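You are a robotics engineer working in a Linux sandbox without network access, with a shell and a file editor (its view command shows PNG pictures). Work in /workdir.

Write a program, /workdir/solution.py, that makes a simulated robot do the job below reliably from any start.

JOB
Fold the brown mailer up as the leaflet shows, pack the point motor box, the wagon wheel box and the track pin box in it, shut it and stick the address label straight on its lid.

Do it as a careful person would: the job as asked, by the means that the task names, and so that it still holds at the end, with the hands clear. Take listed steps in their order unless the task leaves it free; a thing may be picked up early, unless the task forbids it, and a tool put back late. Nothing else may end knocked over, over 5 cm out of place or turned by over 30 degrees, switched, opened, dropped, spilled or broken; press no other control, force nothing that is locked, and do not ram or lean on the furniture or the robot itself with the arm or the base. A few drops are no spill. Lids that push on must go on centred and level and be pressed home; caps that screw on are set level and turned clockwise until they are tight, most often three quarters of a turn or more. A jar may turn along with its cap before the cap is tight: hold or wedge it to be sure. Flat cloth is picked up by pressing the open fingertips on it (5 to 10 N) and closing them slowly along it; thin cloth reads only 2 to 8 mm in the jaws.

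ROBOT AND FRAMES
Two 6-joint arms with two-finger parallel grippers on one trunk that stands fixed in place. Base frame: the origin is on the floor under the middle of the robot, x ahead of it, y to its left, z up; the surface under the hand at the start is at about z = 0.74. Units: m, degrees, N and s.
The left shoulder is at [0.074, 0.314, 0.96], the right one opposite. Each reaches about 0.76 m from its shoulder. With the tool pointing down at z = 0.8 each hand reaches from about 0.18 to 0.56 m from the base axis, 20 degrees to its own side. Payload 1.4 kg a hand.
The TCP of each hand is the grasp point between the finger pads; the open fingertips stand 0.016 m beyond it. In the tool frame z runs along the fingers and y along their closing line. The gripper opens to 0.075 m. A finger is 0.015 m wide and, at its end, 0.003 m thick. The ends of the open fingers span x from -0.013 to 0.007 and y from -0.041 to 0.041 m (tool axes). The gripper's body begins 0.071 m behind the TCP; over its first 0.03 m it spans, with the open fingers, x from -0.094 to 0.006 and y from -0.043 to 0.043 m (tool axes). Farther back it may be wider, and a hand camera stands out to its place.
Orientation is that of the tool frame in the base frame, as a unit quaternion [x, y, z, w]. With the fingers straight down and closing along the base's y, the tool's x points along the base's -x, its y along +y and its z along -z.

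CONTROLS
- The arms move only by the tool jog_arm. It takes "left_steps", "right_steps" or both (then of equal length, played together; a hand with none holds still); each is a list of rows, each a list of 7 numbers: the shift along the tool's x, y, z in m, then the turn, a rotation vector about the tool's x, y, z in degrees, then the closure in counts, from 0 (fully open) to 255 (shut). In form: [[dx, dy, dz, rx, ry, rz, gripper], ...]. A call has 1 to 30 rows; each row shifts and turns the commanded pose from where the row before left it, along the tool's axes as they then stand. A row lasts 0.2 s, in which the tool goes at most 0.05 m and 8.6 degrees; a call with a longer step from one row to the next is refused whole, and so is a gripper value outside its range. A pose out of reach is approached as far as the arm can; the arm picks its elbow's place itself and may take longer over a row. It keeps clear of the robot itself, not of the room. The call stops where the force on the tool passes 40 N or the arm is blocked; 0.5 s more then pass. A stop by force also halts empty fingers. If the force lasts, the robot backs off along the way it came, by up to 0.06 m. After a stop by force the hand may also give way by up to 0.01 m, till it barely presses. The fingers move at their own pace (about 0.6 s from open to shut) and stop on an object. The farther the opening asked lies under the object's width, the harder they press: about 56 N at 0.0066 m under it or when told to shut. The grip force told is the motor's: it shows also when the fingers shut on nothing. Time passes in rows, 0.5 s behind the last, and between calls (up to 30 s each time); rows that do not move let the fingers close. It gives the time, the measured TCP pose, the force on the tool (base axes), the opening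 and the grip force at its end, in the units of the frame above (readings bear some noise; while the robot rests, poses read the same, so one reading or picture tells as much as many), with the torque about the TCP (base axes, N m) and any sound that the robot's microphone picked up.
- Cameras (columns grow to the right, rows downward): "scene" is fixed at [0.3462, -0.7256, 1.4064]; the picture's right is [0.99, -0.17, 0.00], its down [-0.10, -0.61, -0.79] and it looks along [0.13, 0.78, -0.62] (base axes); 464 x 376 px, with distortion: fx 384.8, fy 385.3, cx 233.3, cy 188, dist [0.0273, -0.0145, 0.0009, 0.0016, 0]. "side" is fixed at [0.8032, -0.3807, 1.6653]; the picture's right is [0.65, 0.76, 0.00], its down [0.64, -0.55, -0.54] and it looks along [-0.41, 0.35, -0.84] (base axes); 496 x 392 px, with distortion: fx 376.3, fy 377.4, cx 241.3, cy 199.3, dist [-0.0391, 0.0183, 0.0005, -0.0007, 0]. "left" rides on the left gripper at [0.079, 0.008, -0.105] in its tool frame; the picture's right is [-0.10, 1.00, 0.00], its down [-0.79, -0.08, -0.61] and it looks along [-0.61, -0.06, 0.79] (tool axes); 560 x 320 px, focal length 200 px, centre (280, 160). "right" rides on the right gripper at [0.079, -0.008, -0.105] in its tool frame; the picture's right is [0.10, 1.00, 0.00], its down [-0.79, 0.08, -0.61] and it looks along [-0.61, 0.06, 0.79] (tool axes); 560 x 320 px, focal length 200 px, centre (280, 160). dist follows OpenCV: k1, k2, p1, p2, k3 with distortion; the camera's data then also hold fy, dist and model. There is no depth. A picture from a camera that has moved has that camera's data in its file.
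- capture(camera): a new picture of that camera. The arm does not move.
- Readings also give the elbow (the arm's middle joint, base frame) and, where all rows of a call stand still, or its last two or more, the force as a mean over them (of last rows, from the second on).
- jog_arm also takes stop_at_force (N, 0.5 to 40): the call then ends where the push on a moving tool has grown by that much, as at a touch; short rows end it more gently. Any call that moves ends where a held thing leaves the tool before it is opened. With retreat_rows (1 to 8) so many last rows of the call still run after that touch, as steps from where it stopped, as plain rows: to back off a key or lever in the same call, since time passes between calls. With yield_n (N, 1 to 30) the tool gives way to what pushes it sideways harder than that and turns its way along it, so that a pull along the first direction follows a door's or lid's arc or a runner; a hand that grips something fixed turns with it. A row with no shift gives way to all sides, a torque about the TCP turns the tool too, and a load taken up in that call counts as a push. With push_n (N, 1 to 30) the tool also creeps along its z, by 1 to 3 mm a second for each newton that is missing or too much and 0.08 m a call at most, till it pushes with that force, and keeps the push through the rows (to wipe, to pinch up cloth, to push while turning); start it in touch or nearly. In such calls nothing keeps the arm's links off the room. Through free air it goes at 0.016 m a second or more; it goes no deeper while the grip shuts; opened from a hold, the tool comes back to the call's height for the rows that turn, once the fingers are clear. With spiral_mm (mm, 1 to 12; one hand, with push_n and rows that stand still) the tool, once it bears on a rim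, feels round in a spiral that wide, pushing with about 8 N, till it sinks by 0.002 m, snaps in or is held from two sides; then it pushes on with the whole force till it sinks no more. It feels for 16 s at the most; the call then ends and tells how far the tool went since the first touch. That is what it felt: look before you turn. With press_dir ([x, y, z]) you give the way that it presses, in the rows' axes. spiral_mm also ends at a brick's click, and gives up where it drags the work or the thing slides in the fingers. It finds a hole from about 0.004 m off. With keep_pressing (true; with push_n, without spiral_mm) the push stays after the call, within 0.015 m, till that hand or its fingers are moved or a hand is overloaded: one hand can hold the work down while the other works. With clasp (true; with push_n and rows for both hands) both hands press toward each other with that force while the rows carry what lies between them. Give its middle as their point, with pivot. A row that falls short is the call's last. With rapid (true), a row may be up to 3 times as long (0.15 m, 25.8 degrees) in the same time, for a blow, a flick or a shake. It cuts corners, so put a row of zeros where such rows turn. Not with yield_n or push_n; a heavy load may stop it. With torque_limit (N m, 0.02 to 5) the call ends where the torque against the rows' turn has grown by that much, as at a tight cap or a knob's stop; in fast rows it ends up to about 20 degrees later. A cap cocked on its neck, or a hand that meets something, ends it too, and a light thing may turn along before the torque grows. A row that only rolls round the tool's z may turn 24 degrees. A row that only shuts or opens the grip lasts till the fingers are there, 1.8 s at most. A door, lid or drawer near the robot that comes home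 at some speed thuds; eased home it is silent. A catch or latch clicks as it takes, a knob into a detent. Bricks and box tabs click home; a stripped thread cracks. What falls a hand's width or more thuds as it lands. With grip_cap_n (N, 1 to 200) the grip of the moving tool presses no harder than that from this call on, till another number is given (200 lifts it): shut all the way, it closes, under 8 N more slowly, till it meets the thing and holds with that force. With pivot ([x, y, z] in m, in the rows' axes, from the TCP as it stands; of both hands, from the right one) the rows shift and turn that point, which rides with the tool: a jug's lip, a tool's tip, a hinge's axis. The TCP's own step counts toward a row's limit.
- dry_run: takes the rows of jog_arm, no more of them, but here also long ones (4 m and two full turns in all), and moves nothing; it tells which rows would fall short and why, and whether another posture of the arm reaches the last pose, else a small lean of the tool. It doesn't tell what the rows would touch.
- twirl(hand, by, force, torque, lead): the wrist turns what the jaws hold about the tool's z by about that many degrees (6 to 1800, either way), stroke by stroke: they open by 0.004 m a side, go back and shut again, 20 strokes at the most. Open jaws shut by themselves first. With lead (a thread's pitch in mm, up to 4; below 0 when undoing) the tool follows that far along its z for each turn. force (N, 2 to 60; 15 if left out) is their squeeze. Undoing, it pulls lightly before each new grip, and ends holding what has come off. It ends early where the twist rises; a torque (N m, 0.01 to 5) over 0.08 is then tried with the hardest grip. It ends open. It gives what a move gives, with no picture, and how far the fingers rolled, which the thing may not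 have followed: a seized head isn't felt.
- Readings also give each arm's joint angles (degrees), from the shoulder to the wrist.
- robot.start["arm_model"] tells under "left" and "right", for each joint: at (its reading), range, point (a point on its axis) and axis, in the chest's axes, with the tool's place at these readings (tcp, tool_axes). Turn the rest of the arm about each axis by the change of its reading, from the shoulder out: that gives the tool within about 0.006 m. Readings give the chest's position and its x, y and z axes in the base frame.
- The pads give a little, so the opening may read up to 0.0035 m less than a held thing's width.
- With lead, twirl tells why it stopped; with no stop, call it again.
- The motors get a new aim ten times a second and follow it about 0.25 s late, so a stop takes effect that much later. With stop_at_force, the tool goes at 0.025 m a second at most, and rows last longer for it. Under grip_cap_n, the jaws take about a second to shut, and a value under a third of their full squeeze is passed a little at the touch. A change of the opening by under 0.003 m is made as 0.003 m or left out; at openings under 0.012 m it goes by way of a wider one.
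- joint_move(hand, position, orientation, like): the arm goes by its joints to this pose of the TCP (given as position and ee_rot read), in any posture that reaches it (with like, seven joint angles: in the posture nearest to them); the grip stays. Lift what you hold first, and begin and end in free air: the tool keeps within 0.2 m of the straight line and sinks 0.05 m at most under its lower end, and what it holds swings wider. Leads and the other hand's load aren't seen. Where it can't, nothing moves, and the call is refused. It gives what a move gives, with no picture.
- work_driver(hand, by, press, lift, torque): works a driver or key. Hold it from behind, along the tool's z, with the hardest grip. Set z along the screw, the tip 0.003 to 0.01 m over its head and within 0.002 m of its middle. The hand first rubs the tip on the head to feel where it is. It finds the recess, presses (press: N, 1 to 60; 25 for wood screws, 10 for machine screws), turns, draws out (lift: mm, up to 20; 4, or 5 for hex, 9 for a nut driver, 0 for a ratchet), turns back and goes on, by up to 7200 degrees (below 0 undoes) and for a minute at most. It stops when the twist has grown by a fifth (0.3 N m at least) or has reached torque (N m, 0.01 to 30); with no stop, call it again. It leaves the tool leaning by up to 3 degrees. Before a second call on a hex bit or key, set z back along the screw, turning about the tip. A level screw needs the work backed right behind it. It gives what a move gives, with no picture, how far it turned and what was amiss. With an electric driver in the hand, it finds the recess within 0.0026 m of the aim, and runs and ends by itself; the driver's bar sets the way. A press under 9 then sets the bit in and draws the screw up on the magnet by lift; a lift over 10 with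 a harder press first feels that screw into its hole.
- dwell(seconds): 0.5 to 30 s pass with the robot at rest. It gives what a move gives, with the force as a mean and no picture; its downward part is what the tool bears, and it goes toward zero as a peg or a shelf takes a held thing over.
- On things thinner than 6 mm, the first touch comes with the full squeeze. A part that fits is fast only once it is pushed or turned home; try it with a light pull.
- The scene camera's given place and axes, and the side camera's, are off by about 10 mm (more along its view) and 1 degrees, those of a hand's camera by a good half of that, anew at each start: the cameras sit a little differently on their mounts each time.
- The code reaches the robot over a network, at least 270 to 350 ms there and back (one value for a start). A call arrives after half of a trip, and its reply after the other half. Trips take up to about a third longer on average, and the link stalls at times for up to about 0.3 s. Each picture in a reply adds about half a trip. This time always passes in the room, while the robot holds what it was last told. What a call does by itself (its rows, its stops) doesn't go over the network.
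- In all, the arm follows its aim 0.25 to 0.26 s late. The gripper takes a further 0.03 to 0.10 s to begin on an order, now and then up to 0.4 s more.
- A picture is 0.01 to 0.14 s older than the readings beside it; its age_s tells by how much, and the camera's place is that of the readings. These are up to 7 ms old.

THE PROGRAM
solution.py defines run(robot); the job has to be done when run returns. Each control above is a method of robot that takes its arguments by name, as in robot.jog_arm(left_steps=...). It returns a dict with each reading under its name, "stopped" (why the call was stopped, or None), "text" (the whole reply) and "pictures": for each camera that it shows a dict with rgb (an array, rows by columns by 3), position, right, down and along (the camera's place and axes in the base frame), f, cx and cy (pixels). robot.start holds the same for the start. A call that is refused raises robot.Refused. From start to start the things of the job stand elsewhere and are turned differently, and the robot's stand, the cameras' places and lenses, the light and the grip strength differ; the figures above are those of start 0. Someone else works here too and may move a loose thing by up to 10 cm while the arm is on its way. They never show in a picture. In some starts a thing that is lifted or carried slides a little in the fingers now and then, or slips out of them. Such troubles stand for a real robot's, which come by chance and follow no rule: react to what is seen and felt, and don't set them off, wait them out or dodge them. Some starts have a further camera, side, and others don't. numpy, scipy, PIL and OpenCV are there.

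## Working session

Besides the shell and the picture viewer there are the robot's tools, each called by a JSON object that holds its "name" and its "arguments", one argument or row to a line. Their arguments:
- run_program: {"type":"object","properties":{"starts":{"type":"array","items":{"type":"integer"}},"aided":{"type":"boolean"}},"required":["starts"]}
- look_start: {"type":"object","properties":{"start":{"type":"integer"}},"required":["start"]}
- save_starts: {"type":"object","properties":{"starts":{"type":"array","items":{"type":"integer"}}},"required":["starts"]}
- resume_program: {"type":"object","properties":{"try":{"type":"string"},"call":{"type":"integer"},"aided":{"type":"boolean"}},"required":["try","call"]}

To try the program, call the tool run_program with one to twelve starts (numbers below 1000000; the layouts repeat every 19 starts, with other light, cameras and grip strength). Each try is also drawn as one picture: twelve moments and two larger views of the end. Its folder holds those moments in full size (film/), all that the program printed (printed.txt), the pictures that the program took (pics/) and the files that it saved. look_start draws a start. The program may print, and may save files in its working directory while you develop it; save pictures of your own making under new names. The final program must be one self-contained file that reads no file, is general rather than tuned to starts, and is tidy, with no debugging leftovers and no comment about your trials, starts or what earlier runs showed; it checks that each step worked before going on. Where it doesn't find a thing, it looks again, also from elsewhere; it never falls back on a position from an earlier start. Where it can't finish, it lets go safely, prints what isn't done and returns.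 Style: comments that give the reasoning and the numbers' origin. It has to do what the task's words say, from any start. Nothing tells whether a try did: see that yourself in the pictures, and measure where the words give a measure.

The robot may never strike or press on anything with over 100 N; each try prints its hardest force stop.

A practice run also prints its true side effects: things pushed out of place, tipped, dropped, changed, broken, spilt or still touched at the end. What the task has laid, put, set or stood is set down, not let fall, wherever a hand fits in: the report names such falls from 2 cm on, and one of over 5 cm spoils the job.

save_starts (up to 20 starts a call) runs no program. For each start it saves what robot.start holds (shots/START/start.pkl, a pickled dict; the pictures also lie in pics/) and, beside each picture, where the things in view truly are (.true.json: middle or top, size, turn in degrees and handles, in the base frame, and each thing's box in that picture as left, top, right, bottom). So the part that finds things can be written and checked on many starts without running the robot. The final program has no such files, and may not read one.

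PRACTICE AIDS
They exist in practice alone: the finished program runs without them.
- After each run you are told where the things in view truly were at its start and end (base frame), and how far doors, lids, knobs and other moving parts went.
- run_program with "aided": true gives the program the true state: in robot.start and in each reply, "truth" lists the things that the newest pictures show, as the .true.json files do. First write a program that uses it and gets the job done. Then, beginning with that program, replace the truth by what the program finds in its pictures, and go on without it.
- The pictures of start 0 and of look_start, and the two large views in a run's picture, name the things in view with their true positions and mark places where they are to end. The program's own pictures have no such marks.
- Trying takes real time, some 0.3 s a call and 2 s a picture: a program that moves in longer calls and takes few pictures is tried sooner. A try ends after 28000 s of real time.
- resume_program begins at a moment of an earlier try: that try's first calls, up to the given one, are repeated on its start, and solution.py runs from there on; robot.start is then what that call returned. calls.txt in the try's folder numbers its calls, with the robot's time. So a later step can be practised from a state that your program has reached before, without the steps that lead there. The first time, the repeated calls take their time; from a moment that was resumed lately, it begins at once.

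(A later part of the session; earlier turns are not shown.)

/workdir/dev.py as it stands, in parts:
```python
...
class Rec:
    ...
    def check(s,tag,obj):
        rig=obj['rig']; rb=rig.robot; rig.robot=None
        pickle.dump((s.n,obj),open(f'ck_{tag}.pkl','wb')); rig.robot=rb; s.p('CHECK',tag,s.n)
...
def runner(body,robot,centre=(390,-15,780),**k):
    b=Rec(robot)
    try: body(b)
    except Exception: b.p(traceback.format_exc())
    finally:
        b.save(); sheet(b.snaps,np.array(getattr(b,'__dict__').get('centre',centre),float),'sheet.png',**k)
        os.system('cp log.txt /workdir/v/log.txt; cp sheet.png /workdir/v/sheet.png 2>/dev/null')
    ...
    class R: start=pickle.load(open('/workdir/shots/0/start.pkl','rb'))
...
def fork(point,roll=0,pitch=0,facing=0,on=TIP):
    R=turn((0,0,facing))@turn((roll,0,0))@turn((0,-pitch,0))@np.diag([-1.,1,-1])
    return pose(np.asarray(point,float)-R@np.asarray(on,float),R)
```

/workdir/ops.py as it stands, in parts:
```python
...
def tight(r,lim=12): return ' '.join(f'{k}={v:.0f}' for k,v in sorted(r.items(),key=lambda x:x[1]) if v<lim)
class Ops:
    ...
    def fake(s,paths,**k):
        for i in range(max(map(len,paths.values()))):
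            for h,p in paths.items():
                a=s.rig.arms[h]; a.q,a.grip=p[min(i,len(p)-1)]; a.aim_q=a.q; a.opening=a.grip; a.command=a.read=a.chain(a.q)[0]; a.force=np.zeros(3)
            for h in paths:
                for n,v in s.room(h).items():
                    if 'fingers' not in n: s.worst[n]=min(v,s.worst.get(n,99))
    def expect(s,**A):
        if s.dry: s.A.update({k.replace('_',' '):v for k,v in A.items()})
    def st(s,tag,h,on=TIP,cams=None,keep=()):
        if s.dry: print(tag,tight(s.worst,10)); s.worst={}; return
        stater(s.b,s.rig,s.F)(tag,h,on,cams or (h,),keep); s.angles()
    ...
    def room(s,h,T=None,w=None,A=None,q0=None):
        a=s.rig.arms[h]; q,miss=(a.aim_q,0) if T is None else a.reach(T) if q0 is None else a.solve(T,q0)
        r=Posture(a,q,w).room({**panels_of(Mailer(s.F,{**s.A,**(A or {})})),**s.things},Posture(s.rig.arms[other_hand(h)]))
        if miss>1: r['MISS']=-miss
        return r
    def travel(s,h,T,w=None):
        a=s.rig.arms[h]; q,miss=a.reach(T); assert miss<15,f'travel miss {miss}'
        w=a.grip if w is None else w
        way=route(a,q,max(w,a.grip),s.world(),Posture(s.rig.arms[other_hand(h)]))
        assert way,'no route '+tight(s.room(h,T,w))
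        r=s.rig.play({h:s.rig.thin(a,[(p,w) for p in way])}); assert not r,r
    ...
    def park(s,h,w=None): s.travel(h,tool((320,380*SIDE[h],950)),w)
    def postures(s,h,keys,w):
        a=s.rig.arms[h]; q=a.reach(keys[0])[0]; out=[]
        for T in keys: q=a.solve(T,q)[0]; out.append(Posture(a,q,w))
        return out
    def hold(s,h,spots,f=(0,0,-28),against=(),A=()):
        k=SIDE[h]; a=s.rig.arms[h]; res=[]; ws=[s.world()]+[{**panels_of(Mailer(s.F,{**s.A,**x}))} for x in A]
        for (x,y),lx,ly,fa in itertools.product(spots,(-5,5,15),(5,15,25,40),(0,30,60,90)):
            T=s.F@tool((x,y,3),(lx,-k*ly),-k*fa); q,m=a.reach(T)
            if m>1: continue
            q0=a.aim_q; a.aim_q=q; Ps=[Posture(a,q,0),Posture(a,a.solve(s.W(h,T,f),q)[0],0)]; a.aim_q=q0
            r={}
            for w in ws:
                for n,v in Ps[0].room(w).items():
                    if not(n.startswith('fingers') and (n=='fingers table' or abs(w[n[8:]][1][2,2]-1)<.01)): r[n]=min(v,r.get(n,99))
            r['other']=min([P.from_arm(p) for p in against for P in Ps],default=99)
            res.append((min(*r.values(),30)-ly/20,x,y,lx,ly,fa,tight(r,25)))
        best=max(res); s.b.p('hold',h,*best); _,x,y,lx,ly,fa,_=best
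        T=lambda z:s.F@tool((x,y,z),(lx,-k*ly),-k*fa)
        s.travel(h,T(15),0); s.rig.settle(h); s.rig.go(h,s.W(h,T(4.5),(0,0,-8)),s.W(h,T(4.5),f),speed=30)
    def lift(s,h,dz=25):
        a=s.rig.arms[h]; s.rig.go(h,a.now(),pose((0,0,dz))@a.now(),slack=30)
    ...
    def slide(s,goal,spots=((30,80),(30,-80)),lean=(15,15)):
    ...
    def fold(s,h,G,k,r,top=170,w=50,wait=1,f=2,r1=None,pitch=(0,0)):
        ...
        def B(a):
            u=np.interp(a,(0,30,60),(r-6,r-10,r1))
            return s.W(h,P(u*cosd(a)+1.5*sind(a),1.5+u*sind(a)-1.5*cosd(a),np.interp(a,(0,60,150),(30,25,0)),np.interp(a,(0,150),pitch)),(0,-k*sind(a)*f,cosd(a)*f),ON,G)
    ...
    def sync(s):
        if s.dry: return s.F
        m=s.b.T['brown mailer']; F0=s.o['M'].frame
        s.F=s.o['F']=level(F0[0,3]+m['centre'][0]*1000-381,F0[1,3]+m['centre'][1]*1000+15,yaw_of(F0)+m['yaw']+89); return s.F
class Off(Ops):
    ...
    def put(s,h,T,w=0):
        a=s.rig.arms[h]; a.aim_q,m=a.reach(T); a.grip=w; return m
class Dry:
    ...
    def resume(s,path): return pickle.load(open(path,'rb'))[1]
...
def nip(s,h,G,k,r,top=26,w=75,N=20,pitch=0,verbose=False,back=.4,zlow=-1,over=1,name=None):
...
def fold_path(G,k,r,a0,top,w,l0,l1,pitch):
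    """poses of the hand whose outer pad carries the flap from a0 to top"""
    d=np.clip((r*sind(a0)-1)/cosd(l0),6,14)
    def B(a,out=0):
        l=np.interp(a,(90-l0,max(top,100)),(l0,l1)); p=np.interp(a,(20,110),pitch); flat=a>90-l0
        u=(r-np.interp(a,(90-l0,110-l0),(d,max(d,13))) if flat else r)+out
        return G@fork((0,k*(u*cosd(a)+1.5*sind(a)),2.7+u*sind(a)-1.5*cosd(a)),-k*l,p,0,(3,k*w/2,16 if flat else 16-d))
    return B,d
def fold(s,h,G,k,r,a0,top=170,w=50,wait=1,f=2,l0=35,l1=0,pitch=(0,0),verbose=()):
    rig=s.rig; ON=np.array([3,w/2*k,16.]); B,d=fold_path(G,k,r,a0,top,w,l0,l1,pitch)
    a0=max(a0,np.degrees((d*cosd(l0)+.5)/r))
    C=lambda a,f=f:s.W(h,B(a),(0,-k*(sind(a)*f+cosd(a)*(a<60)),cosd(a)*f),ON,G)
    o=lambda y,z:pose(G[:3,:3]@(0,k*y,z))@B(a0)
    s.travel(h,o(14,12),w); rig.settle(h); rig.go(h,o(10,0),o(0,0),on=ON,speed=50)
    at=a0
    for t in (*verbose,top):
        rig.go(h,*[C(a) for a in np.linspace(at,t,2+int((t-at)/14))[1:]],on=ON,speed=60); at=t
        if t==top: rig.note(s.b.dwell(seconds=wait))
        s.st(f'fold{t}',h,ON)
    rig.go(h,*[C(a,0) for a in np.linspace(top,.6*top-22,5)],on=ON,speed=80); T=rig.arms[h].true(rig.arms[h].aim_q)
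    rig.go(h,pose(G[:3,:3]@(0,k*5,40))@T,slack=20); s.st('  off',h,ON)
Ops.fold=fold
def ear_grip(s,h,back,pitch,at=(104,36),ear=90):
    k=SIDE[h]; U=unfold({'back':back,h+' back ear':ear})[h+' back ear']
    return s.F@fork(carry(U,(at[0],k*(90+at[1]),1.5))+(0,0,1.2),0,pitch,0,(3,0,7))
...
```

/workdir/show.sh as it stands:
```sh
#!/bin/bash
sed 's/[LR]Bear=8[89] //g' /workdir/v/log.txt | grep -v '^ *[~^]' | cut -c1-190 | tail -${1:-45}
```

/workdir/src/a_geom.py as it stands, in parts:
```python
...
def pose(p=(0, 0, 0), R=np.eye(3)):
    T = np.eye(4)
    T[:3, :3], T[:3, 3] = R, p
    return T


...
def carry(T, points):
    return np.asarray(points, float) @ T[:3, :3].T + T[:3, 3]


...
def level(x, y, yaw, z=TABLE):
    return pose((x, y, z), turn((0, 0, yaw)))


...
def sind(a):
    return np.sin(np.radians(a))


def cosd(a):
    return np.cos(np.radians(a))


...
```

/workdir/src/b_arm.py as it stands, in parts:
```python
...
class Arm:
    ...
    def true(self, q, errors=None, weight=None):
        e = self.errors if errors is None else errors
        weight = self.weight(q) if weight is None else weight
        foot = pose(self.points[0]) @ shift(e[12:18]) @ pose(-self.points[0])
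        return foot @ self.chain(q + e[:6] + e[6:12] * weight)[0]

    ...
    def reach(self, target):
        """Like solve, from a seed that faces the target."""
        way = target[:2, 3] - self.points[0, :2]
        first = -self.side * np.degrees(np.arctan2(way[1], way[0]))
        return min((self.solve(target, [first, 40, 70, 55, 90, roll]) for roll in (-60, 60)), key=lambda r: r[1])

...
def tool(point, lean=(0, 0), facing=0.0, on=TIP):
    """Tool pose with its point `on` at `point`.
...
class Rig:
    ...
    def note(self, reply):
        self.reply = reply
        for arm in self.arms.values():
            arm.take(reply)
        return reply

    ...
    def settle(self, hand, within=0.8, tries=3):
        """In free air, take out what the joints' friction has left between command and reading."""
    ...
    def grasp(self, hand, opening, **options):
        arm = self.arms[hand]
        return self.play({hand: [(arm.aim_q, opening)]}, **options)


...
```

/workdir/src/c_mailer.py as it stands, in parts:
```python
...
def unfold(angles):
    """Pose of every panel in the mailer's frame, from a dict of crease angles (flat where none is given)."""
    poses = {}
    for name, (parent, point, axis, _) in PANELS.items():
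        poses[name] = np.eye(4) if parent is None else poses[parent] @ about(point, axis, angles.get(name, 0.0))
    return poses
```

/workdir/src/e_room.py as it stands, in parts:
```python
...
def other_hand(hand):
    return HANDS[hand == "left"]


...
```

```bash
cd /workdir; ./show.sh
```

```text
[207] s [-97.4 398.7 207.7] [ 0.   0.7 -0.5] w50 M=[422, -15, 742],1,t0
hold left 12.0 -25 30 15 25 60 other=13 lid=15 left back ear=16 fingers lid=22 tuck=23 fingers left back ear=23 fingers tuck=23
[218] grip [101.9 -92.4  27.7] [-0.4  0.6 -0.1] w2 RBear=90 M=[423, -16, 741],1,t0
[221] back30 [ 85.3 -91.6  54. ] [ 4.3  2.  -5.4] w2 LOwall=1 RBear=90 Fwall=4 Bwall=11 M=[421, -17, 745],0,t4
[224] back60 [ 62.  -96.2  65.4] [ 6.9 -0.6 -5.2] w2 LOwall=2 RBear=90 Fwall=7 Bwall=24 M=[416, -20, 748],-3,t7
[227] back80 [  43.7 -101.1   62.4] [ 8.4 -3.8 -5.5] w2 LOwall=2 RBear=90 Fwall=4 Bwall=36 M=[412, -22, 746],-6,t4
[230] back92 [  33.9 -102.9   58.3] [ 7.5 -3.6 -4.5] w2 LOwall=1 RBear=90 Fwall=2 Bwall=43 M=[409, -23, 743],-7,t2
   STOP 232 stopped in row 1 (left hand): the force on the tool passed its limit at 40 N (the readings are from after the 
[234] free [ 47.4 -90.6  85.3] [-0.5 -0.6  0.2] w25 LFear=1 Fwall=1 Bwall=12 M=[415, -20, 741],-3,t0
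[237] s [-22.4  15.8  46.8] [ 0.5  0.2 -0.4] w0 LFear=1 Fwall=1 Bwall=12 M=[416, -20, 753],-3,t12
CHECK back 237
[249] off [-99.8  25.5  33.7] [-0.6  0.1 -1.3] w75 LFear=1 Fwall=10 Bwall=12 M=[417, -20, 751],-3,t9
hold right 11.4 30 -30 5 5 0 fingers front=12 other=12 fingers back=13 right back ear=22
[260] fold40 [-110.8   52.9   34.7] [-0.7 -2.  -3.6] w40 LFear=1 Fwall=34 Bwall=13 lid=-1 M=[419, -19, 741],-4,t0
[262] fold90 [-64.   53.5  62.1] [-4.3  0.4 -0.8] w40 LFear=1 Fwall=82 Bwall=13 M=[419, -19, 741],-4,t0
[265] fold155 [-10.1  50.   38. ] [-2.2  3.9 11.2] w40 RFear=-18 LFear=-18 Fwall=144 Bwall=13 M=[419, -19, 741],-4,t0
[268]   off [-83.2  53.8  97.2] [ 0.8  0.5 -1.6] w40 RFear=-6 LFear=-6 Fwall=80 Bwall=13 lid=-1 M=[419, -19, 741],-4,t0
[271] front [-65.2  53.9 105.8] [ 0.8  0.5 -1.6] w40 RFear=-6 LFear=-6 Fwall=80 Bwall=13 lid=-1 M=[419, -19, 741],-4,t0
CHECK front 271
```

View /workdir/v/sheet.png

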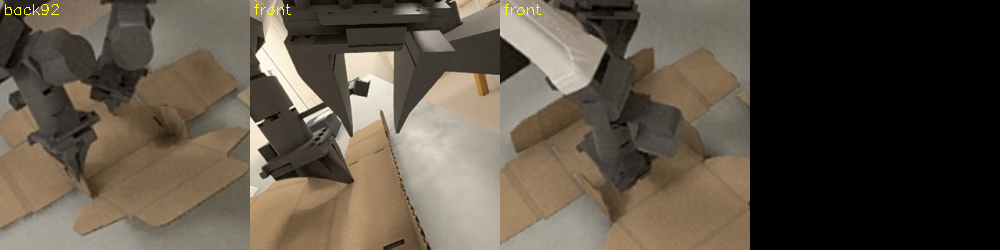

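```bash
cd /workdir
cat >> ops.py <<'E'
def wall_stroke(s,h,a0,a1,a2,p1,at=(95,36),grip=True,down=1.0):
    """rigid ear grip at wall a0, turn to a1 (hand pitch p1), back to a2"""
    rig=s.rig; ON=np.array([3,0,7.]); E=lambda a,dz=0:pose((0,0,-dz))@s.ear_grip(h,a,p1-a1+a,at)
    if grip:
        rig.go(h,E(a0),on=ON); rig.settle(h); rig.grasp(h,0); s.st('grip',h,ON)
    rig.go(h,*[E(a,down) for a in np.linspace(a0,a1,8)[1:]],on=ON,speed=50); s.st(f'back{a1}',h,ON,cams=(h,'side'))
    if a2 is not None:
        rig.go(h,*[E(a,down) for a in np.linspace(a1,a2,5)[1:]],on=ON,speed=50); rig.grasp(h,14); s.expect(back=a2)
    return E
Ops.wall_stroke=wall_stroke
def curl(s,h,top=162,hgt=38,r=52.1):
    rig=s.rig; k=SIDE[h]; U=s.F@unfold({'front':s.A['front']})['front']; R=np.array([(0,k,0),(0,0,k),(1,0,0)],float).T
    def P(c,n,w=45,up=0): return U@pose(np.array((-56.5-hgt-up,k*(90+c),1.5+n))-R@(3,k*w/2,16),R),w
    arc=[P(42,-14),P(40,8),P(32,26),P(15,38),P(-10,38),P(-27,38)]
    s.travel(h,*P(42,-14,up=45)); rig.go(h,*arc[:4],speed=70); s.st('ear90',h); rig.go(h,*arc[4:],speed=70); s.st('ear133',h)
    n=r*sind(top)+1.5; end=P(r*cosd(top)+9,n,n+1.5)
    rig.go(h,end,speed=30); rig.note(s.b.dwell(seconds=1)); s.st('pinch',h,keep=(h,))
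    rig.go(h,arc[5],arc[4],arc[3],P(28,38),P(28,38,up=45),speed=60); s.expect(**{h+' front ear':90}); s.st('off',h,keep=(h,))
Ops.curl=curl
E
python3 - <<'E'
s=open('/workdir/ops.py').read()
s=s.replace("""        if t==top: rig.note(s.b.dwell(seconds=wait))
        s.st(f'fold{t}',h,ON)""","""        if t==top:
            for _ in range(2):
                a=rig.arms[h]; miss=carry(B(top),ON)-carry(a.now(),ON); rig.go(h,pose(miss)@a.true(a.aim_q),on=ON,speed=30)
        s.st(f'fold{t}',h,ON)""")
open('/workdir/ops.py','w').write(s)
E
cat > solution.py <<'E'
import sys; sys.path.insert(0,'/workdir')
from ops import *
def body(b):
    o=b.resume('/workdir/runs/041_start0/ck_held.pkl'); s=Ops(b,o); rig=s.rig; s.lift('right'); s.park('right'); s.park('left'); s.st('s','left',cams=('side',)); F=s.sync()
    h='right'; s.travel(h,s.ear_grip(h,0,-15,(95,36))@pose((0,0,-35)),20)
    s.wall_stroke(h,0,60,29,45); E=s.wall_stroke(h,29,92,49,45); rig.go(h,E(49)@pose((0,0,-45))); s.st('free',h,cams=(h,'side'),keep=('side',)); F=s.sync(); s.park(h); b.check('back',o)
    h='left'; s.nip(h,F@level(-56.5,25,-90,0),-1,72.6,top=30); s.expect(front=10); F=s.sync(); assert s.A['front']>4
    G=F@level(-56.5,55,-90,0); s.park(h); args=dict(top=156,w=40,l0=28,l1=0,pitch=(10,45)); B,_=fold_path(G,-1,72.6,s.A['front'],**args)
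    s.hold('right',[(30,-30),(30,-55),(15,-45)],(0,0,-26),s.postures(h,[B(a) for a in (60,110,155)],40),[{'front':120},{'front':150}])
    s.fold(h,G,-1,72.6,s.A['front'],f=2.5,**args); s.expect(front=87)
    s.st('front','left',cams=('left','side'),keep=('side',)); F=s.sync(); b.check('front',o)
    for h in HANDS:
        g=other_hand(h); k=SIDE[h]
        for x in HANDS: s.lift(x); s.park(x)
        s.hold(g,[(0,-k*135)],(0,0,-22)); s.curl(h); F=s.sync()
    for x in HANDS: s.lift(x); s.park(x)
    s.st('end','left',cams=('side','scene'),keep=('side','scene')); s.sync(); b.check('ears',o)
def run(robot): runner(body,robot,centre=(430,-15,780),size=250)
if __name__=='__main__': body(Dry())
E
time python3 solution.py
```

```text
s right back ear=-1Traceback (most recent call last):
  File "/workdir/solution.py", line 19, in <module>
    if __name__=='__main__': body(Dry())
                             ~~~~^^^^^^^
  File "/workdir/solution.py", line 5, in body
    h='right'; s.travel(h,s.ear_grip(h,0,-15,(95,36))@pose((0,0,-35)),20)
               ~~~~~~~~^^^^^^^^^^^^^^^^^^^^^^^^^^^^^^^^^^^^^^^^^^^^^^^^^^
  File "/workdir/ops.py", line 33, in travel
    a=s.rig.arms[h]; q,miss=a.reach(T); assert miss<15,f'travel miss {miss}'
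                                               ^^^^^^^
AssertionError: travel miss 51.206036457473324

real	0m1.010s
user	0m0.996s
sys	0m0.089s
```

```bash
cd /workdir; cat > t1.py <<'E'
from ops import *
for x in (320,350,380,410,425):
    s=Off(level(x,-15,0),{'left back ear':89,'right back ear':89}); s.put('left',tool((320,380,950)))
    a=s.rig.arms['right']
    lo=[p for p in range(-50,20,3) if a.reach(s.ear_grip('right',0,p,(95,36)))[1]<1][:1]
    print(x,'min pitch',lo,end='  ')
    for w,p in ((60,45),(60,55),(92,45),(92,55),(92,62)):
        print((w,p),tight(s.room('right',s.ear_grip('right',w,p,(95,36)),2,{'back':w}),12).replace('fingers right back ear','fe'),end=' | ')
    print()
E
python3 t1.py
```

```text
320 min pitch [-20]  (60, 45) fe=-1 | (60, 55) fe=-1 | (92, 45) fe=-1 right wing=10 fingers tuck=11 lid=12 | (92, 55) fe=-1 right front ear=12 | (92, 62) fe=-1 front=-1 right front ear=-1 stand=2 table=2 | 
350 min pitch [-14]  (60, 45) fe=-1 | (60, 55) fe=-1 | (92, 45) fe=-1 right wing=10 fingers tuck=11 lid=12 | (92, 55) fe=-1 right front ear=12 | (92, 62) fe=-1 front=-1 right front ear=-1 table=2 | 
380 min pitch [-5]  (60, 45) fe=-1 | (60, 55) fe=-1 | (92, 45) fe=-1 right wing=10 fingers tuck=11 lid=12 | (92, 55) fe=-1 right front ear=12 | (92, 62) fe=-1 front=-1 right front ear=-1 table=2 | 
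410 min pitch [1]  (60, 45) fe=-1 | (60, 55) fe=-1 | (92, 45) fe=-1 right wing=10 fingers tuck=11 lid=12 | (92, 55) fe=-1 right front ear=12 | (92, 62) fe=-1 right front ear=-1 front=-1 table=2 | 
425 min pitch [4]  (60, 45) fe=-1 | (60, 55) fe=-1 | (92, 45) fe=-1 right wing=10 fingers tuck=11 lid=12 | (92, 55) fe=-1 right front ear=12 | (92, 62) fe=-1 right front ear=-1 front=-1 table=2 | 
```

```bash
cd /workdir; python3 - <<'E'
s=open('solution.py').read()
a=s.index("    o=b.resume"); z=s.index("    h='left'; s.nip")
s=s[:a]+"""    o=b.resume('/workdir/runs/028_start0/ck_ears.pkl'); s=Ops(b,o); rig=s.rig; s.st('s','left',cams=('side',)); F=s.sync(); s.A.update({'left back ear':89,'right back ear':89}); s.park('left')
    h='right'; s.travel(h,s.ear_grip(h,0,0,(95,36))@pose((0,0,-35)),20)
    s.wall_stroke(h,0,59,28,55); E=s.wall_stroke(h,28,87,45,55); rig.go(h,E(45)@pose((0,0,-45)),slack=30); s.st('free',h,cams=(h,'side'),keep=('side',)); F=s.sync(); s.park(h)
    s.slide(level(425,F[1,3],0),spots=((-10,125),(-10,-125))); F=s.F; s.park('right'); s.park('left'); b.check('back',o)
"""+s[z:]
open('solution.py','w').write(s)
E
time python3 solution.py
```

```text
s 
grip 
back59 
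grip 
back87 
free 
down 
down 
up 
off 
hold right 7.3371898332377015 30 -55 5 5 30 right back ear=8 fingers front=8 fingers right back ear=10 lid=13 other=13 fingers back=14 front=18 fingers lid=21 fingers right front ear=22 right wing=23
fold156 right back ear=-3 other arm=5 lid=5
  off other arm=9
front 
hold right 29.07429088305654 0 -135 15 15 0 
ear90 right back ear=-3 lid=5
ear133 
pinch 
off 
hold left 28.75 0 135 5 25 0 
ear90 
ear133 
pinch 
off 
end 
real	0m9.164s
user	0m9.330s
sys	0m0.028s
```

{"name": "resume_program", "arguments": {
  "try": "028_start0",
  "call": 179,
  "aided": true
}}

```text
start 0: the program ran to its end; ended at 478 s after 119 calls; force stops 0; side effects: none; picture: runs/048_start0/film.png
truly, at the start (base frame, m): brown mailer middle [0.381, -0.015, 0.741], turned -89.0 degrees; point motor box middle [0.573, 0.393, 0.754], turned -5.0 degrees; brown mailer inside top [0.385, -0.015, 0.743], turned -89.0 degrees; wagon wheel box middle [0.565, 0.311, 0.754], turned -5.0 degrees; track pin box middle [0.557, 0.229, 0.754], turned -5.0 degrees; address label middle [0.507, -0.368, 0.815], turned -97.0 degrees; brown mailer right front ear middle [0.291, -0.131, 0.741], turned to -0.0 degrees (shut 90.0, open 0.0); brown mailer front wall middle [0.288, -0.016, 0.741], turned to 0.0 degrees (shut 90.0, open 0.0); brown mailer right outer wall middle [0.382, -0.145, 0.741], turned to -0.0 degrees (shut 90.0, open 0.0); brown mailer right wall top middle [0.383, -0.185, 0.741], turned to 0.0 degrees (shut 90.0, open 0.0); brown mailer right inner wall middle [0.383, -0.224, 0.741], turned to 0.0 degrees (shut 90.0, open 0.0); brown mailer right back ear middle [0.474, -0.13, 0.741], turned to 0.0 degrees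 (shut 90.0, open 0.0); brown mailer back wall middle [0.474, -0.014, 0.741], turned to -0.0 degrees (shut 90.0, open 0.0); brown mailer left front ear middle [0.288, 0.099, 0.741], turned to -0.0 degrees (shut 90.0, open 0.0); brown mailer left outer wall middle [0.38, 0.115, 0.741], turned to -0.0 degrees (shut 90.0, open 0.0); brown mailer left back ear middle [0.472, 0.101, 0.741], turned to 0.0 degrees (shut 90.0, open 0.0)
truly, at the end (base frame, m): brown mailer middle [0.428, -0.014, 0.766], turned -90.0 degrees; point motor box middle [0.573, 0.393, 0.754], turned -5.0 degrees; brown mailer inside top [0.432, -0.014, 0.766], turned -90.0 degrees; wagon wheel box middle [0.565, 0.311, 0.754], turned -5.0 degrees; track pin box middle [0.557, 0.229, 0.754], turned -5.0 degrees; address label middle [0.507, -0.368, 0.815], turned -97.0 degrees; brown mailer right inner wall middle [0.427, -0.223, 0.767], turned to -0.0 degrees (shut 90.0, open 0.0); label feeder middle [0.55, -0.373, 0.777], turned -97.0 degrees; brown mailer right front ear middle [0.376, -0.126, 0.827], turned to -23.8 degrees (shut 90.0, open 0.0); brown mailer left inner wall middle [0.429, 0.196, 0.767], turned to -0.0 degrees (shut 90.0, open 0.0); brown mailer right wall top middle [0.427, -0.183, 0.766], turned to 0.6 degrees (shut 90.0, open 0.0); brown mailer left wall top middle [0.429, 0.156, 0.766], turned to 0.7 degrees (shut 90.0, open 0.0); brown mailer left front ear middle [0.377, 0.1, 0.827], turned to -23.9 degrees (shut 90.0, open 0.0); brown mailer right outer wall middle [0.428, -0.144, 0.766], turned to 0.0 degrees (shut 90.0, open 0.0); order board middle [0.565, 0.313, 0.743], turned -5.0 degrees; brown mailer left outer wall middle [0.429, 0.116, 0.766], turned to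 0.0 degrees (shut 90.0, open 0.0)
truly, parts that move: brown mailer right front ear turns from 90 (shut) to 0 (open) degrees: -0 at the start, -59.4 to 0.4 on the way, -23.8 at the end; brown mailer front wall turns from 90 (shut) to 0 (open) degrees: 0 at the start, 0 to 156 on the way, 79.9 at the end; brown mailer right outer wall turns from 90 (shut) to 0 (open) degrees: -0 at the start, -0.6 to 0.5 on the way, 0 at the end; brown mailer right wall top turns from 90 (shut) to 0 (open) degrees: 0 at the start, 0 to 0.6 on the way, 0.6 at the end; brown mailer right inner wall turns from 90 (shut) to 0 (open) degrees: 0 at the start, 0 to 0 on the way, -0 at the end; brown mailer right back ear turns from 90 (shut) to 0 (open) degrees: 0 at the start, 0 to 89.8 on the way, 88.6 at the end; brown mailer back wall turns from 90 (shut) to 0 (open) degrees: -0 at the start, -0 to 82.3 on the way, 26.3 at the end; brown mailer left front ear turns from 90 (shut) to 0 (open) degrees: -0 at the start, -59.4 to 0.1 on the way, -23.9 at the end
```

```bash
cd /workdir; ./show.sh
```

```text
[180] s [-60.  395.1 210.3] [1.4 0.9 0. ] w0 M=[379, -14, 741],1,t0
[188] grip [ 93.8 -89.9  38.7] [0.7 0.1 1. ] w2 RBear=90 M=[379, -13, 742],1,t0
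[191] back59 [ 44.1 -88.9  53. ] [-1.3 -1.3  5.8] w2 RBear=90 Bwall=59 M=[379, -13, 741],1,t0
[198] grip [ 74.7 -89.6  52.3] [-2.1 -1.  -0. ] w2 RBear=90 Bwall=24 M=[379, -12, 742],1,t0
[201] back87 [ 23.8 -89.6  43.7] [0.8 0.  1.4] w2 Bwall=82 M=[382, -13, 742],0,t0
[206] free [ 51.5 -90.9  86.8] [0.1 0.8 0.4] w14 Bwall=35 M=[381, -11, 742],0,t0
[217] down [-11.4 125.1   4.4] [0.1 1.1 5.5] w0 M=[381, -11, 741],0,t0
[218] down [ -10.1 -124.7    5.3] [-1.  -0.3 -0.2] w0 M=[381, -11, 741],0,t0
[223] up [ 33.7 124.   27.1] [-0.8 -0.7 -1.2] w0 M=[423, -14, 742],1,t0
CHECK back 225
[236] off [-103.    23.8   32.1] [-0.6 -1.  -1. ] w75 Bwall=31 Fwall=10 M=[422, -14, 741],1,t0
hold right 9.3 30 -30 5 5 0 right back ear=10 other=10 fingers front=12 fingers back=14
[251] fold156 [-5.1 52.1 28.4] [-4.2  3.6 14.8] w40 RFear=-59 LFear=-59 Bwall=24 LBear=78 Fwall=156 M=[422, -14, 741],0,t0
[254]   off [-80.6  55.   99.3] [ 1.1 -0.7 -0.4] w40 RFear=-32 LFear=-32 Bwall=25 LBear=76 Fwall=86 M=[422, -14, 741],0,t0
[256] front [-62.4  55.  107.7] [ 1.1 -0.7 -0.4] w40 RFear=-32 LFear=-32 Bwall=25 LBear=76 Fwall=86 M=[422, -14, 741],0,t0
CHECK front 256
hold right 28.8 0 -135 15 25 0 
[268] ear90 [-45.1 107.   42.8] [-0.8  0.7  0.2] w45 RFear=-32 LFear=-17 LBear=76 Fwall=88 M=[423, -13, 741],0,t0
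[270] ear133 [-43.3  61.8  41.9] [-1.7  1.5  0.2] w45 RFear=-32 LFear=-24 LBear=76 Fwall=86 M=[423, -13, 741],0,t0
[273] pinch [-51.5  48.4  41.6] [-0.9  1.   0.2] w19 RFear=-32 LFear=-24 LBear=76 Fwall=87 M=[423, -13, 741],0,t0
[275] off [-48.1 116.5  84.6] [ 0.5 -0.4 -0.1] w44 RFear=-32 LFear=-24 LBear=76 Fwall=86 M=[423, -13, 742],0,t0
hold left 28.8 0 135 15 25 0 
[285] ear90 [ -44.4 -106.4   42.2] [-1.1 -0.8  0.1] w44 RFear=-20 LFear=-24 LBear=76 Fwall=86 M=[423, -13, 741],0,t0
[287] ear133 [-43.7 -61.4  42.5] [-0.7 -0.6 -0.1] w44 RFear=-24 LFear=-24 Bwall=27 LBear=76 Fwall=86 M=[423, -13, 741],0,t0
[290] pinch [-51.5 -48.6  41.7] [-0.6 -0.8  0.3] w20 RFear=-24 LFear=-24 LBear=76 Fwall=86 M=[423, -13, 741],0,t0
[292] off [ -47.2 -117.8   84.5] [ 0.2  0.1 -1.8] w44 RFear=-24 LFear=-24 LBear=76 Fwall=86 M=[423, -13, 742],0,t0
[298] end [-103.7  396.8  208. ] [ 0.   0.4 -0.7] w0 RFear=-24 LFear=-24 M=[428, -14, 766],0,t26
CHECK ears 298
```

View /workdir/v/sheet.png

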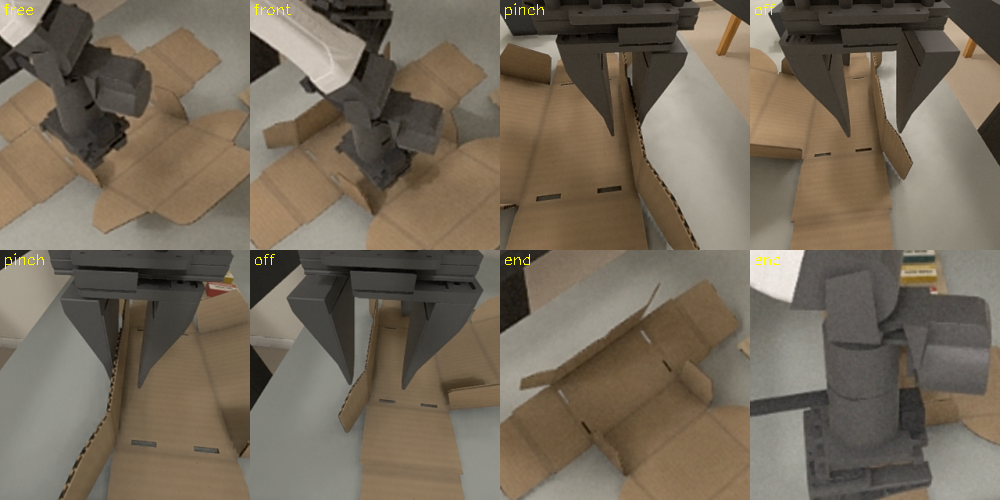

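```bash
cd /workdir
cat > t1.py <<'E'
from ops import *
s=Off(level(423,-15,0),{'left back ear':89,'right back ear':89,'back':38}); s.b=Dry(); s.put('right',tool((320,-380,950)))
F=s.F
for y in (20,40,55):
  for w in (26,40):
    for pe in (20,35,45):
        B,_=fold_path(F@level(-56.5,y,-90,0),-1,72.6,10,156,w,28,0,(10,pe)); r={}
        for a in (10,60,90,120,140,156):
            for n,v in s.room('left',B(a),w,{'front':a,'left front ear':-max(0,a-139)*3.4,'right front ear':-max(0,a-139)*3.4}).items():
                if n not in('fingers front','fingers table'): r[n]=min(v,r.get(n,99))
        print(y,w,pe,tight(r,14))
E
python3 t1.py; sed -n 1,200p runs/026_start0/solution.py
```

```text
20 26 20 
20 26 35 
20 26 45 left back ear=13 fingers left back ear=13
20 40 20 
20 40 35 
20 40 45 left back ear=8 fingers left back ear=9
40 26 20 
40 26 35 left back ear=13 fingers left back ear=13
40 26 45 fingers left back ear=7 left back ear=13
40 40 20 
40 40 35 fingers left back ear=8 left back ear=13
40 40 45 fingers left back ear=1 left back ear=9
55 26 20 
55 26 35 fingers left back ear=7
55 26 45 fingers left back ear=2 fingers left front ear=10 left front ear=13
55 40 20 fingers left back ear=11
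55 40 35 fingers left back ear=2
55 40 45 fingers left back ear=-3 fingers left front ear=10 left front ear=13
import sys; sys.path.insert(0,'/workdir')
from dev import *
def body(b):
    o=b.resume('/workdir/runs/025_start0/ck_peeled.pkl'); rig=o['rig']; M=o['M']; F=M.frame; st=stater(b,rig,F); L,R=rig.arms['left'],rig.arms['right']
    h='left'; ON=np.array([3,15,16.]); X=0; z0=1.2
    def edge(a,t,d=0,z=0):
        U=unfold({'left outer':a,'left top':t,'left inner':t})['left inner']
        return carry(U,(X,244-d,z)),U[:3,1],U[:3,2]
    P=lambda p,l=10,on=ON,pitch=0: F@fork(p,-l,pitch,0,on)
    G=lambda a,t,d=25,pitch=0,on=TIP: P(edge(a,t,d,1.5)[0]+UP*z0,min(90-a-2*t,50),on,pitch)
    rig.go(h,(P((X,262,40),50),30),P((X,255,6),50),P((X,222,5),50),on=ON); st('under',h,on=ON,cams=(h,),keep=(h,))
    rig.go(h,G(10,15,on=ON),(G(10,15),0),speed=40); rig.grasp(h,0); st('pinch',h,cams=(h,),keep=(h,))
    for a in (30,60,90,105):
        rig.go(h,G(a-10,5,pitch=10),G(a,5,pitch=10),speed=60,slack=15); st(f'a{a}',h,cams=(h,'side'))
    rig.go(h,G(90,8),G(75,8),G(60,8),speed=80); rig.grasp(h,30); rig.go(h,G(60,8)@pose((0,0,-45))); st('free',h,keep=('side',))
    b.check('up',o)
    # second pass
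    def wall(a,r=62): return carry(unfold({'left outer':a})['left outer'],(X,HALF_Y+r,0))+UP*z0
    K=lambda p,l,w,pitch=15: (F@fork(p,-l,pitch,0,(3,w/2,16)),w)
    rig.go(h,K((X,200,110),50,0),K(wall(20,80),50,0),K(wall(30),50,0)); st('below',h,cams=(h,))
    rig.go(h,*[K(wall(a),50,0) for a in (45,60,75,90)],speed=60); st('upright',h,keep=('side',))
    for l,w,r in ((50,40,62),(35,60,62),(15,55,60),(0,50,55),(0,40,35),(0,22,25)):
        rig.go(h,K(wall(90,r),l,w),speed=40); st(f'roll{l},{w}',h,on=(3,w/2,16),cams=(h,'side'),keep=('side',) if w in (60,50,22) else ())
    b.check('roll',o)
    rig.go(h,K(wall(90,25),0,12),speed=20); st('12',h,cams=(h,'side'))
    rig.play({h:[(L.aim_q,0)]}); st('shut',h,cams=(h,'side'),keep=(h,))
    rig.grasp(h,40); st('opened',h,cams=(h,'side'),keep=('side',))
def run(robot): runner(body,robot,size=250)
```

```bash
cd /workdir; cut -c1-170 runs/026_start0/log.txt; python3 - <<'E'
import cv2
im=cv2.imread('/workdir/start0/pics/000_scene.png'); print(im.shape)
E
```

```text
[118] under [  0.3 225.7   4. ] [-0.9  0.  -0.1] w30 LIwall=2 LWtop=16 M=[381, -15, 741],0,t0
[121] pinch [  1.1 208.4  47.5] [ 0.3  0.6 -0.1] w2 LIwall=7 LWtop=25 LOwall=9 M=[381, -15, 741],0,t0
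[124] a30 [ -7.4 202.   66.1] [-0.2  2.2 -1.6] w2 LIwall=1 LWtop=16 LOwall=24 M=[378, -13, 741],3,t0
[127] a60 [ -6.9 152.7 112.8] [ 0.4  0.7 -3.8] w2 LWtop=12 LOwall=58 M=[378, -12, 741],3,t0
[130] a90 [ -4.2  89.5 126.7] [ 0.1  3.1 -4.3] w2 LWtop=12 LOwall=88 M=[378, -12, 742],3,t0
[133] a105 [ -3.1  58.  121.6] [-0.4  3.3  0. ] w2 LWtop=12 LOwall=103 M=[378, -12, 741],3,t0
[139] free [  1.7 155.6 156.9] [-0.2 -0.9 -0.9] w30 LIwall=4 LWtop=18 LOwall=51 M=[381, -10, 741],1,t0
CHECK up 139
[141] below [ -0.  147.9  32.6] [ 0.   0.2 -1. ] w0 LIwall=4 LWtop=18 LOwall=51 M=[381, -10, 741],1,t0
[145] upright [-1.1 97.7 61.9] [-0.4  0.1 -0.8] w0 LIwall=4 LWtop=18 LOwall=94 M=[381, -10, 741],1,t0
[148] roll50,40 [ 0.1 96.5 63. ] [ 0.8  1.1 -1.3] w40 LIwall=4 LWtop=18 LOwall=103 M=[381, -10, 741],1,t0
[151] roll35,60 [ 0.2 96.8 63.3] [ 0.9 -0.7 -0.9] w60 LIwall=5 LWtop=21 LOwall=111 M=[381, -10, 741],1,t0
[154] roll15,55 [ 2.4 93.  64.2] [-0.1  0.2  1.2] w55 LIwall=7 LWtop=25 LOwall=121 M=[381, -10, 741],1,t0
[157] roll0,50 [ 3.2 91.4 59. ] [-1.   0.7  1.2] w50 LIwall=6 LWtop=23 LOwall=134 M=[381, -10, 741],1,t0
[160] roll0,40 [ 6.8 84.  45.1] [-0.9  1.5 16.1] w40 LIwall=5 LWtop=27 LOwall=142 M=[381, -10, 741],1,t0
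[163] roll0,22 [ 5.8 69.1 40.8] [-3.  -0.1 25.5] w22 LIwall=5 LWtop=26 LOwall=143 M=[381, -10, 741],1,t0
CHECK roll 163
[166] 12 [ 5.5 54.7 42.8] [-3.8 -3.8 23.2] w12 LIwall=4 LWtop=26 LOwall=142 M=[381, -10, 741],1,t0
[169] shut [ 1.7 87.4 29.3] [-1.2 -1.5  9.7] w0 LIwall=3 LWtop=16 LOwall=119 M=[381, -10, 741],1,t0
[172] opened [-0.1 94.3 28.1] [-0.6  1.7  1.6] w40 LIwall=3 LWtop=16 LOwall=139 M=[381, -10, 741],1,t0
(376, 464, 3)
```

```bash
cd /workdir; cat >> ops.py <<'E'
def chain_at(h,a,t,r,X,z=1.5):
    k=SIDE[h]; U=unfold({h+' outer':a,h+' top':t/2,h+' inner':t/2})[h+' inner']
    return carry(U,(X,k*(173.1+r),z))+UP*1.2
def side_lift(s,h,X=-15,l=32,w=30,pitch=18,top=90):
    rig=s.rig; k=SIDE[h]; F=s.F; ON=np.array([3,k*w/2,16.])
    P=lambda y,z:F@fork((X,k*y,z),-k*l,0,0,ON)
    E=lambda a,t,d:F@fork(chain_at(h,a,t,71,X,0),-k*l,0,0,ON-(0,0,d))
    G=lambda a,t,p=pitch:F@fork(chain_at(h,a,t,71-20,X),-k*(90-a-t),p,0)
    s.travel(h,P(256,14),w); rig.settle(h); rig.go(h,P(252,1.5),P(238.5,1.5),on=ON,speed=50)
    rig.go(h,E(0,16,9),E(3,26,11),E(6,38,15),G(10,80-l,0),speed=50); s.st('under',h,ON); rig.grasp(h,0); s.st('pinch',h)
    keys=[G(*x) for x in ((20,42,5),(40,30,12),(60,24),(75,20),(top,16))]
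    rig.go(h,*keys,speed=70,slack=15); s.st('raised',h,cams=(h,'side'))
    rig.go(h,G(75,18),G(60,20),G(48,22),speed=80); rig.grasp(h,25); rig.go(h,G(48,22)@pose((0,0,-35))); s.expect(**{h+' outer':47,h+' top':10,h+' inner':10}); s.st('free',h)
Ops.side_lift=side_lift
def roll_key(s,h,a,t,l,X=-15,pitch=20,r=55,w=None):
    k=SIDE[h]; A=chain_at(h,a,t,r,X,-1 if t>60 else -3)
    w=min(75,(95.5-k*A[1])/cosd(l)) if w is None else w
    return s.F@fork(A,-k*l,pitch,0,(3,-k*w/2,16)),w
Ops.roll_key=roll_key
def side_roll(s,h,**kw):
    rig=s.rig; K=lambda *a,**k:s.roll_key(h,*a,**k,**kw)
    s.travel(h,*K(36,10,50,w=75)); rig.settle(h)
    for a,t,l,w in ((47,20,50,75),(65,35,50,75),(80,52,50,75),(89,65,47,None),(90,90,33,None),(90,120,15,None),(90,150,5,None),(90,170,0,None),(90,180,0,None)):
        rig.go(h,K(a,t,l,w=w),speed=50); s.expect(**{h+' outer':a,h+' top':t/2,h+' inner':t/2}); s.st(f'roll{a},{t}',h,keep=(h,) if t in (65,120,180) else ())
    rig.grasp(h,5); s.st('squeeze',h); rig.grasp(h,25); s.st('opened',h,keep=(h,))
    a=rig.arms[h]; rig.go(h,pose((0,0,75))@a.true(a.aim_q))
Ops.side_roll=side_roll
E
python3 - <<'E'
s=open('/workdir/ops.py').read()
s=s.replace("""    arc=[P(42,-14),P(40,8),P(32,26),P(15,38),P(-10,38),P(-27,38)]
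    s.travel(h,*P(42,-14,up=45)); rig.go(h,*arc[:4],speed=70); s.st('ear90',h); rig.go(h,*arc[4:],speed=70); s.st('ear133',h)""",
"""    arc=[P(40,-14),P(40,8),P(32,26),P(15,38),P(-10,38),P(-27,38)]
    s.travel(h,*P(26,-44,up=45)); rig.go(h,P(26,-44),P(34,-30),*arc[:4],speed=70); s.st('ear90',h); rig.go(h,*arc[4:],speed=70); s.st('ear133',h)""")
s=s.replace("if 'fingers' not in n: s.worst","if n!='fingers table': s.worst").replace("print(tag,tight(s.worst,10))","print(tag,tight(s.worst,8).replace('fingers ','f:'))")
open('/workdir/ops.py','w').write(s)
E
cat > solution.py <<'E'
import sys; sys.path.insert(0,'/workdir')
from ops import *
def body(b):
    o=b.resume('/workdir/runs/028_start0/ck_ears.pkl'); s=Ops(b,o); rig=s.rig; s.st('s','left',cams=('side',)); F=s.sync(); s.A.update({'left back ear':89,'right back ear':89}); s.park('left')
    h='right'; s.travel(h,s.ear_grip(h,0,0,(95,36))@pose((0,0,-35)),20)
    s.wall_stroke(h,0,59,24,55); s.wall_stroke(h,24,83,35,55); E=s.wall_stroke(h,35,96,42,55); rig.go(h,E(42)@pose((0,0,-45)),slack=30); s.st('free',h,cams=(h,'side')); F=s.sync(); s.park(h)
    s.slide(level(425,F[1,3],0),spots=((-10,125),(-10,-125))); F=s.F; s.park('right'); s.park('left'); b.check('back',o)
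    h='left'; s.nip(h,F@level(-56.5,25,-90,0),-1,72.6,top=30); s.expect(front=10); F=s.sync(); assert s.A['front']>4
    G=F@level(-56.5,35,-90,0); s.park(h); args=dict(top=150,w=30,l0=28,l1=0,pitch=(10,38)); B,_=fold_path(G,-1,72.6,s.A['front'],**args)
    s.hold('right',[(10,-55),(25,-55),(0,-110),(20,-115)],(0,0,-26),s.postures(h,[B(a) for a in (60,110,150)],30),[{'front':120},{'front':150}])
    s.fold(h,G,-1,72.6,s.A['front'],f=2.5,**args); s.expect(front=83)
    s.st('front','left',cams=('left','side')); F=s.sync(); b.check('front',o)
    for h in HANDS:
        g=other_hand(h); k=SIDE[h]
        for x in HANDS: s.lift(x); s.park(x)
        s.hold(g,[(-10,-k*135)],(0,0,-22)); s.curl(h); F=s.sync()
    for x in HANDS: s.lift(x); s.park(x)
    s.st('end','left',cams=('side','scene'),keep=('side',)); s.sync(); b.check('ears',o)
def run(robot): runner(body,robot,centre=(430,-15,780),size=250)
if __name__=='__main__': body(Dry())
E
time python3 solution.py
```

```text
s 
grip f:right back ear=-2
back59 f:right back ear=-3
grip f:right back ear=-2
back83 f:right back ear=-2
grip f:right back ear=-2
back96 f:right back ear=-2
free f:right back ear=-2
down f:left outer=-1 f:right outer=-1
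down 
up f:right outer=-1 f:left outer=-1
off f:front=-2 f:floor=-2
hold right 11.171545351835022 20 -115 -5 40 60 fingers right front ear=13 fingers right back ear=16 fingers front=21 right wing=22 fingers back=22
fold150 f:right outer=-1 f:front=-1 f:right top=5
  off 
front 
hold right 27.269196612870246 -10 -135 5 40 0 
ear90 f:right outer=-2 f:left front ear=-2 f:right top=-2 f:right inner=-1 f:front=4
ear133 f:front=6 f:left front ear=6
pinch f:front=-0
off f:front=3 f:left front ear=5
hold left 27.97574127885148 -10 135 15 25 30 
ear90 f:right front ear=-2 f:right top=-2 f:right outer=-2 f:left outer=-1 f:right inner=-1 f:left top=3 f:front=4 f:left inner=7
ear133 f:front=5 f:right front ear=5
pinch f:front=-0 other arm=7
off f:front=3 f:right front ear=6 other arm=7
end f:left outer=-1 f:left top=3 f:left inner=7
real	0m10.469s
user	0m10.513s
sys	0m0.068s
```

```bash
cd /workdir; sed -i 's/\[(10,-55),(25,-55),(0,-110),(20,-115)\]/[(10,-55),(25,-55),(25,-40)]/' solution.py; python3 solution.py | grep -A1 'hold right' | head -3
```

```text
hold right 2.12674087808972 25 -40 15 15 0 fingers front=3 fingers right back ear=9 right back ear=9 front=15 other=15 fingers right front ear=15 right front ear=15 fingers back=18
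fold150 f:right back ear=-5 right back ear=-2 f:floor=-1 f:front=-1 other arm=-1
--
```

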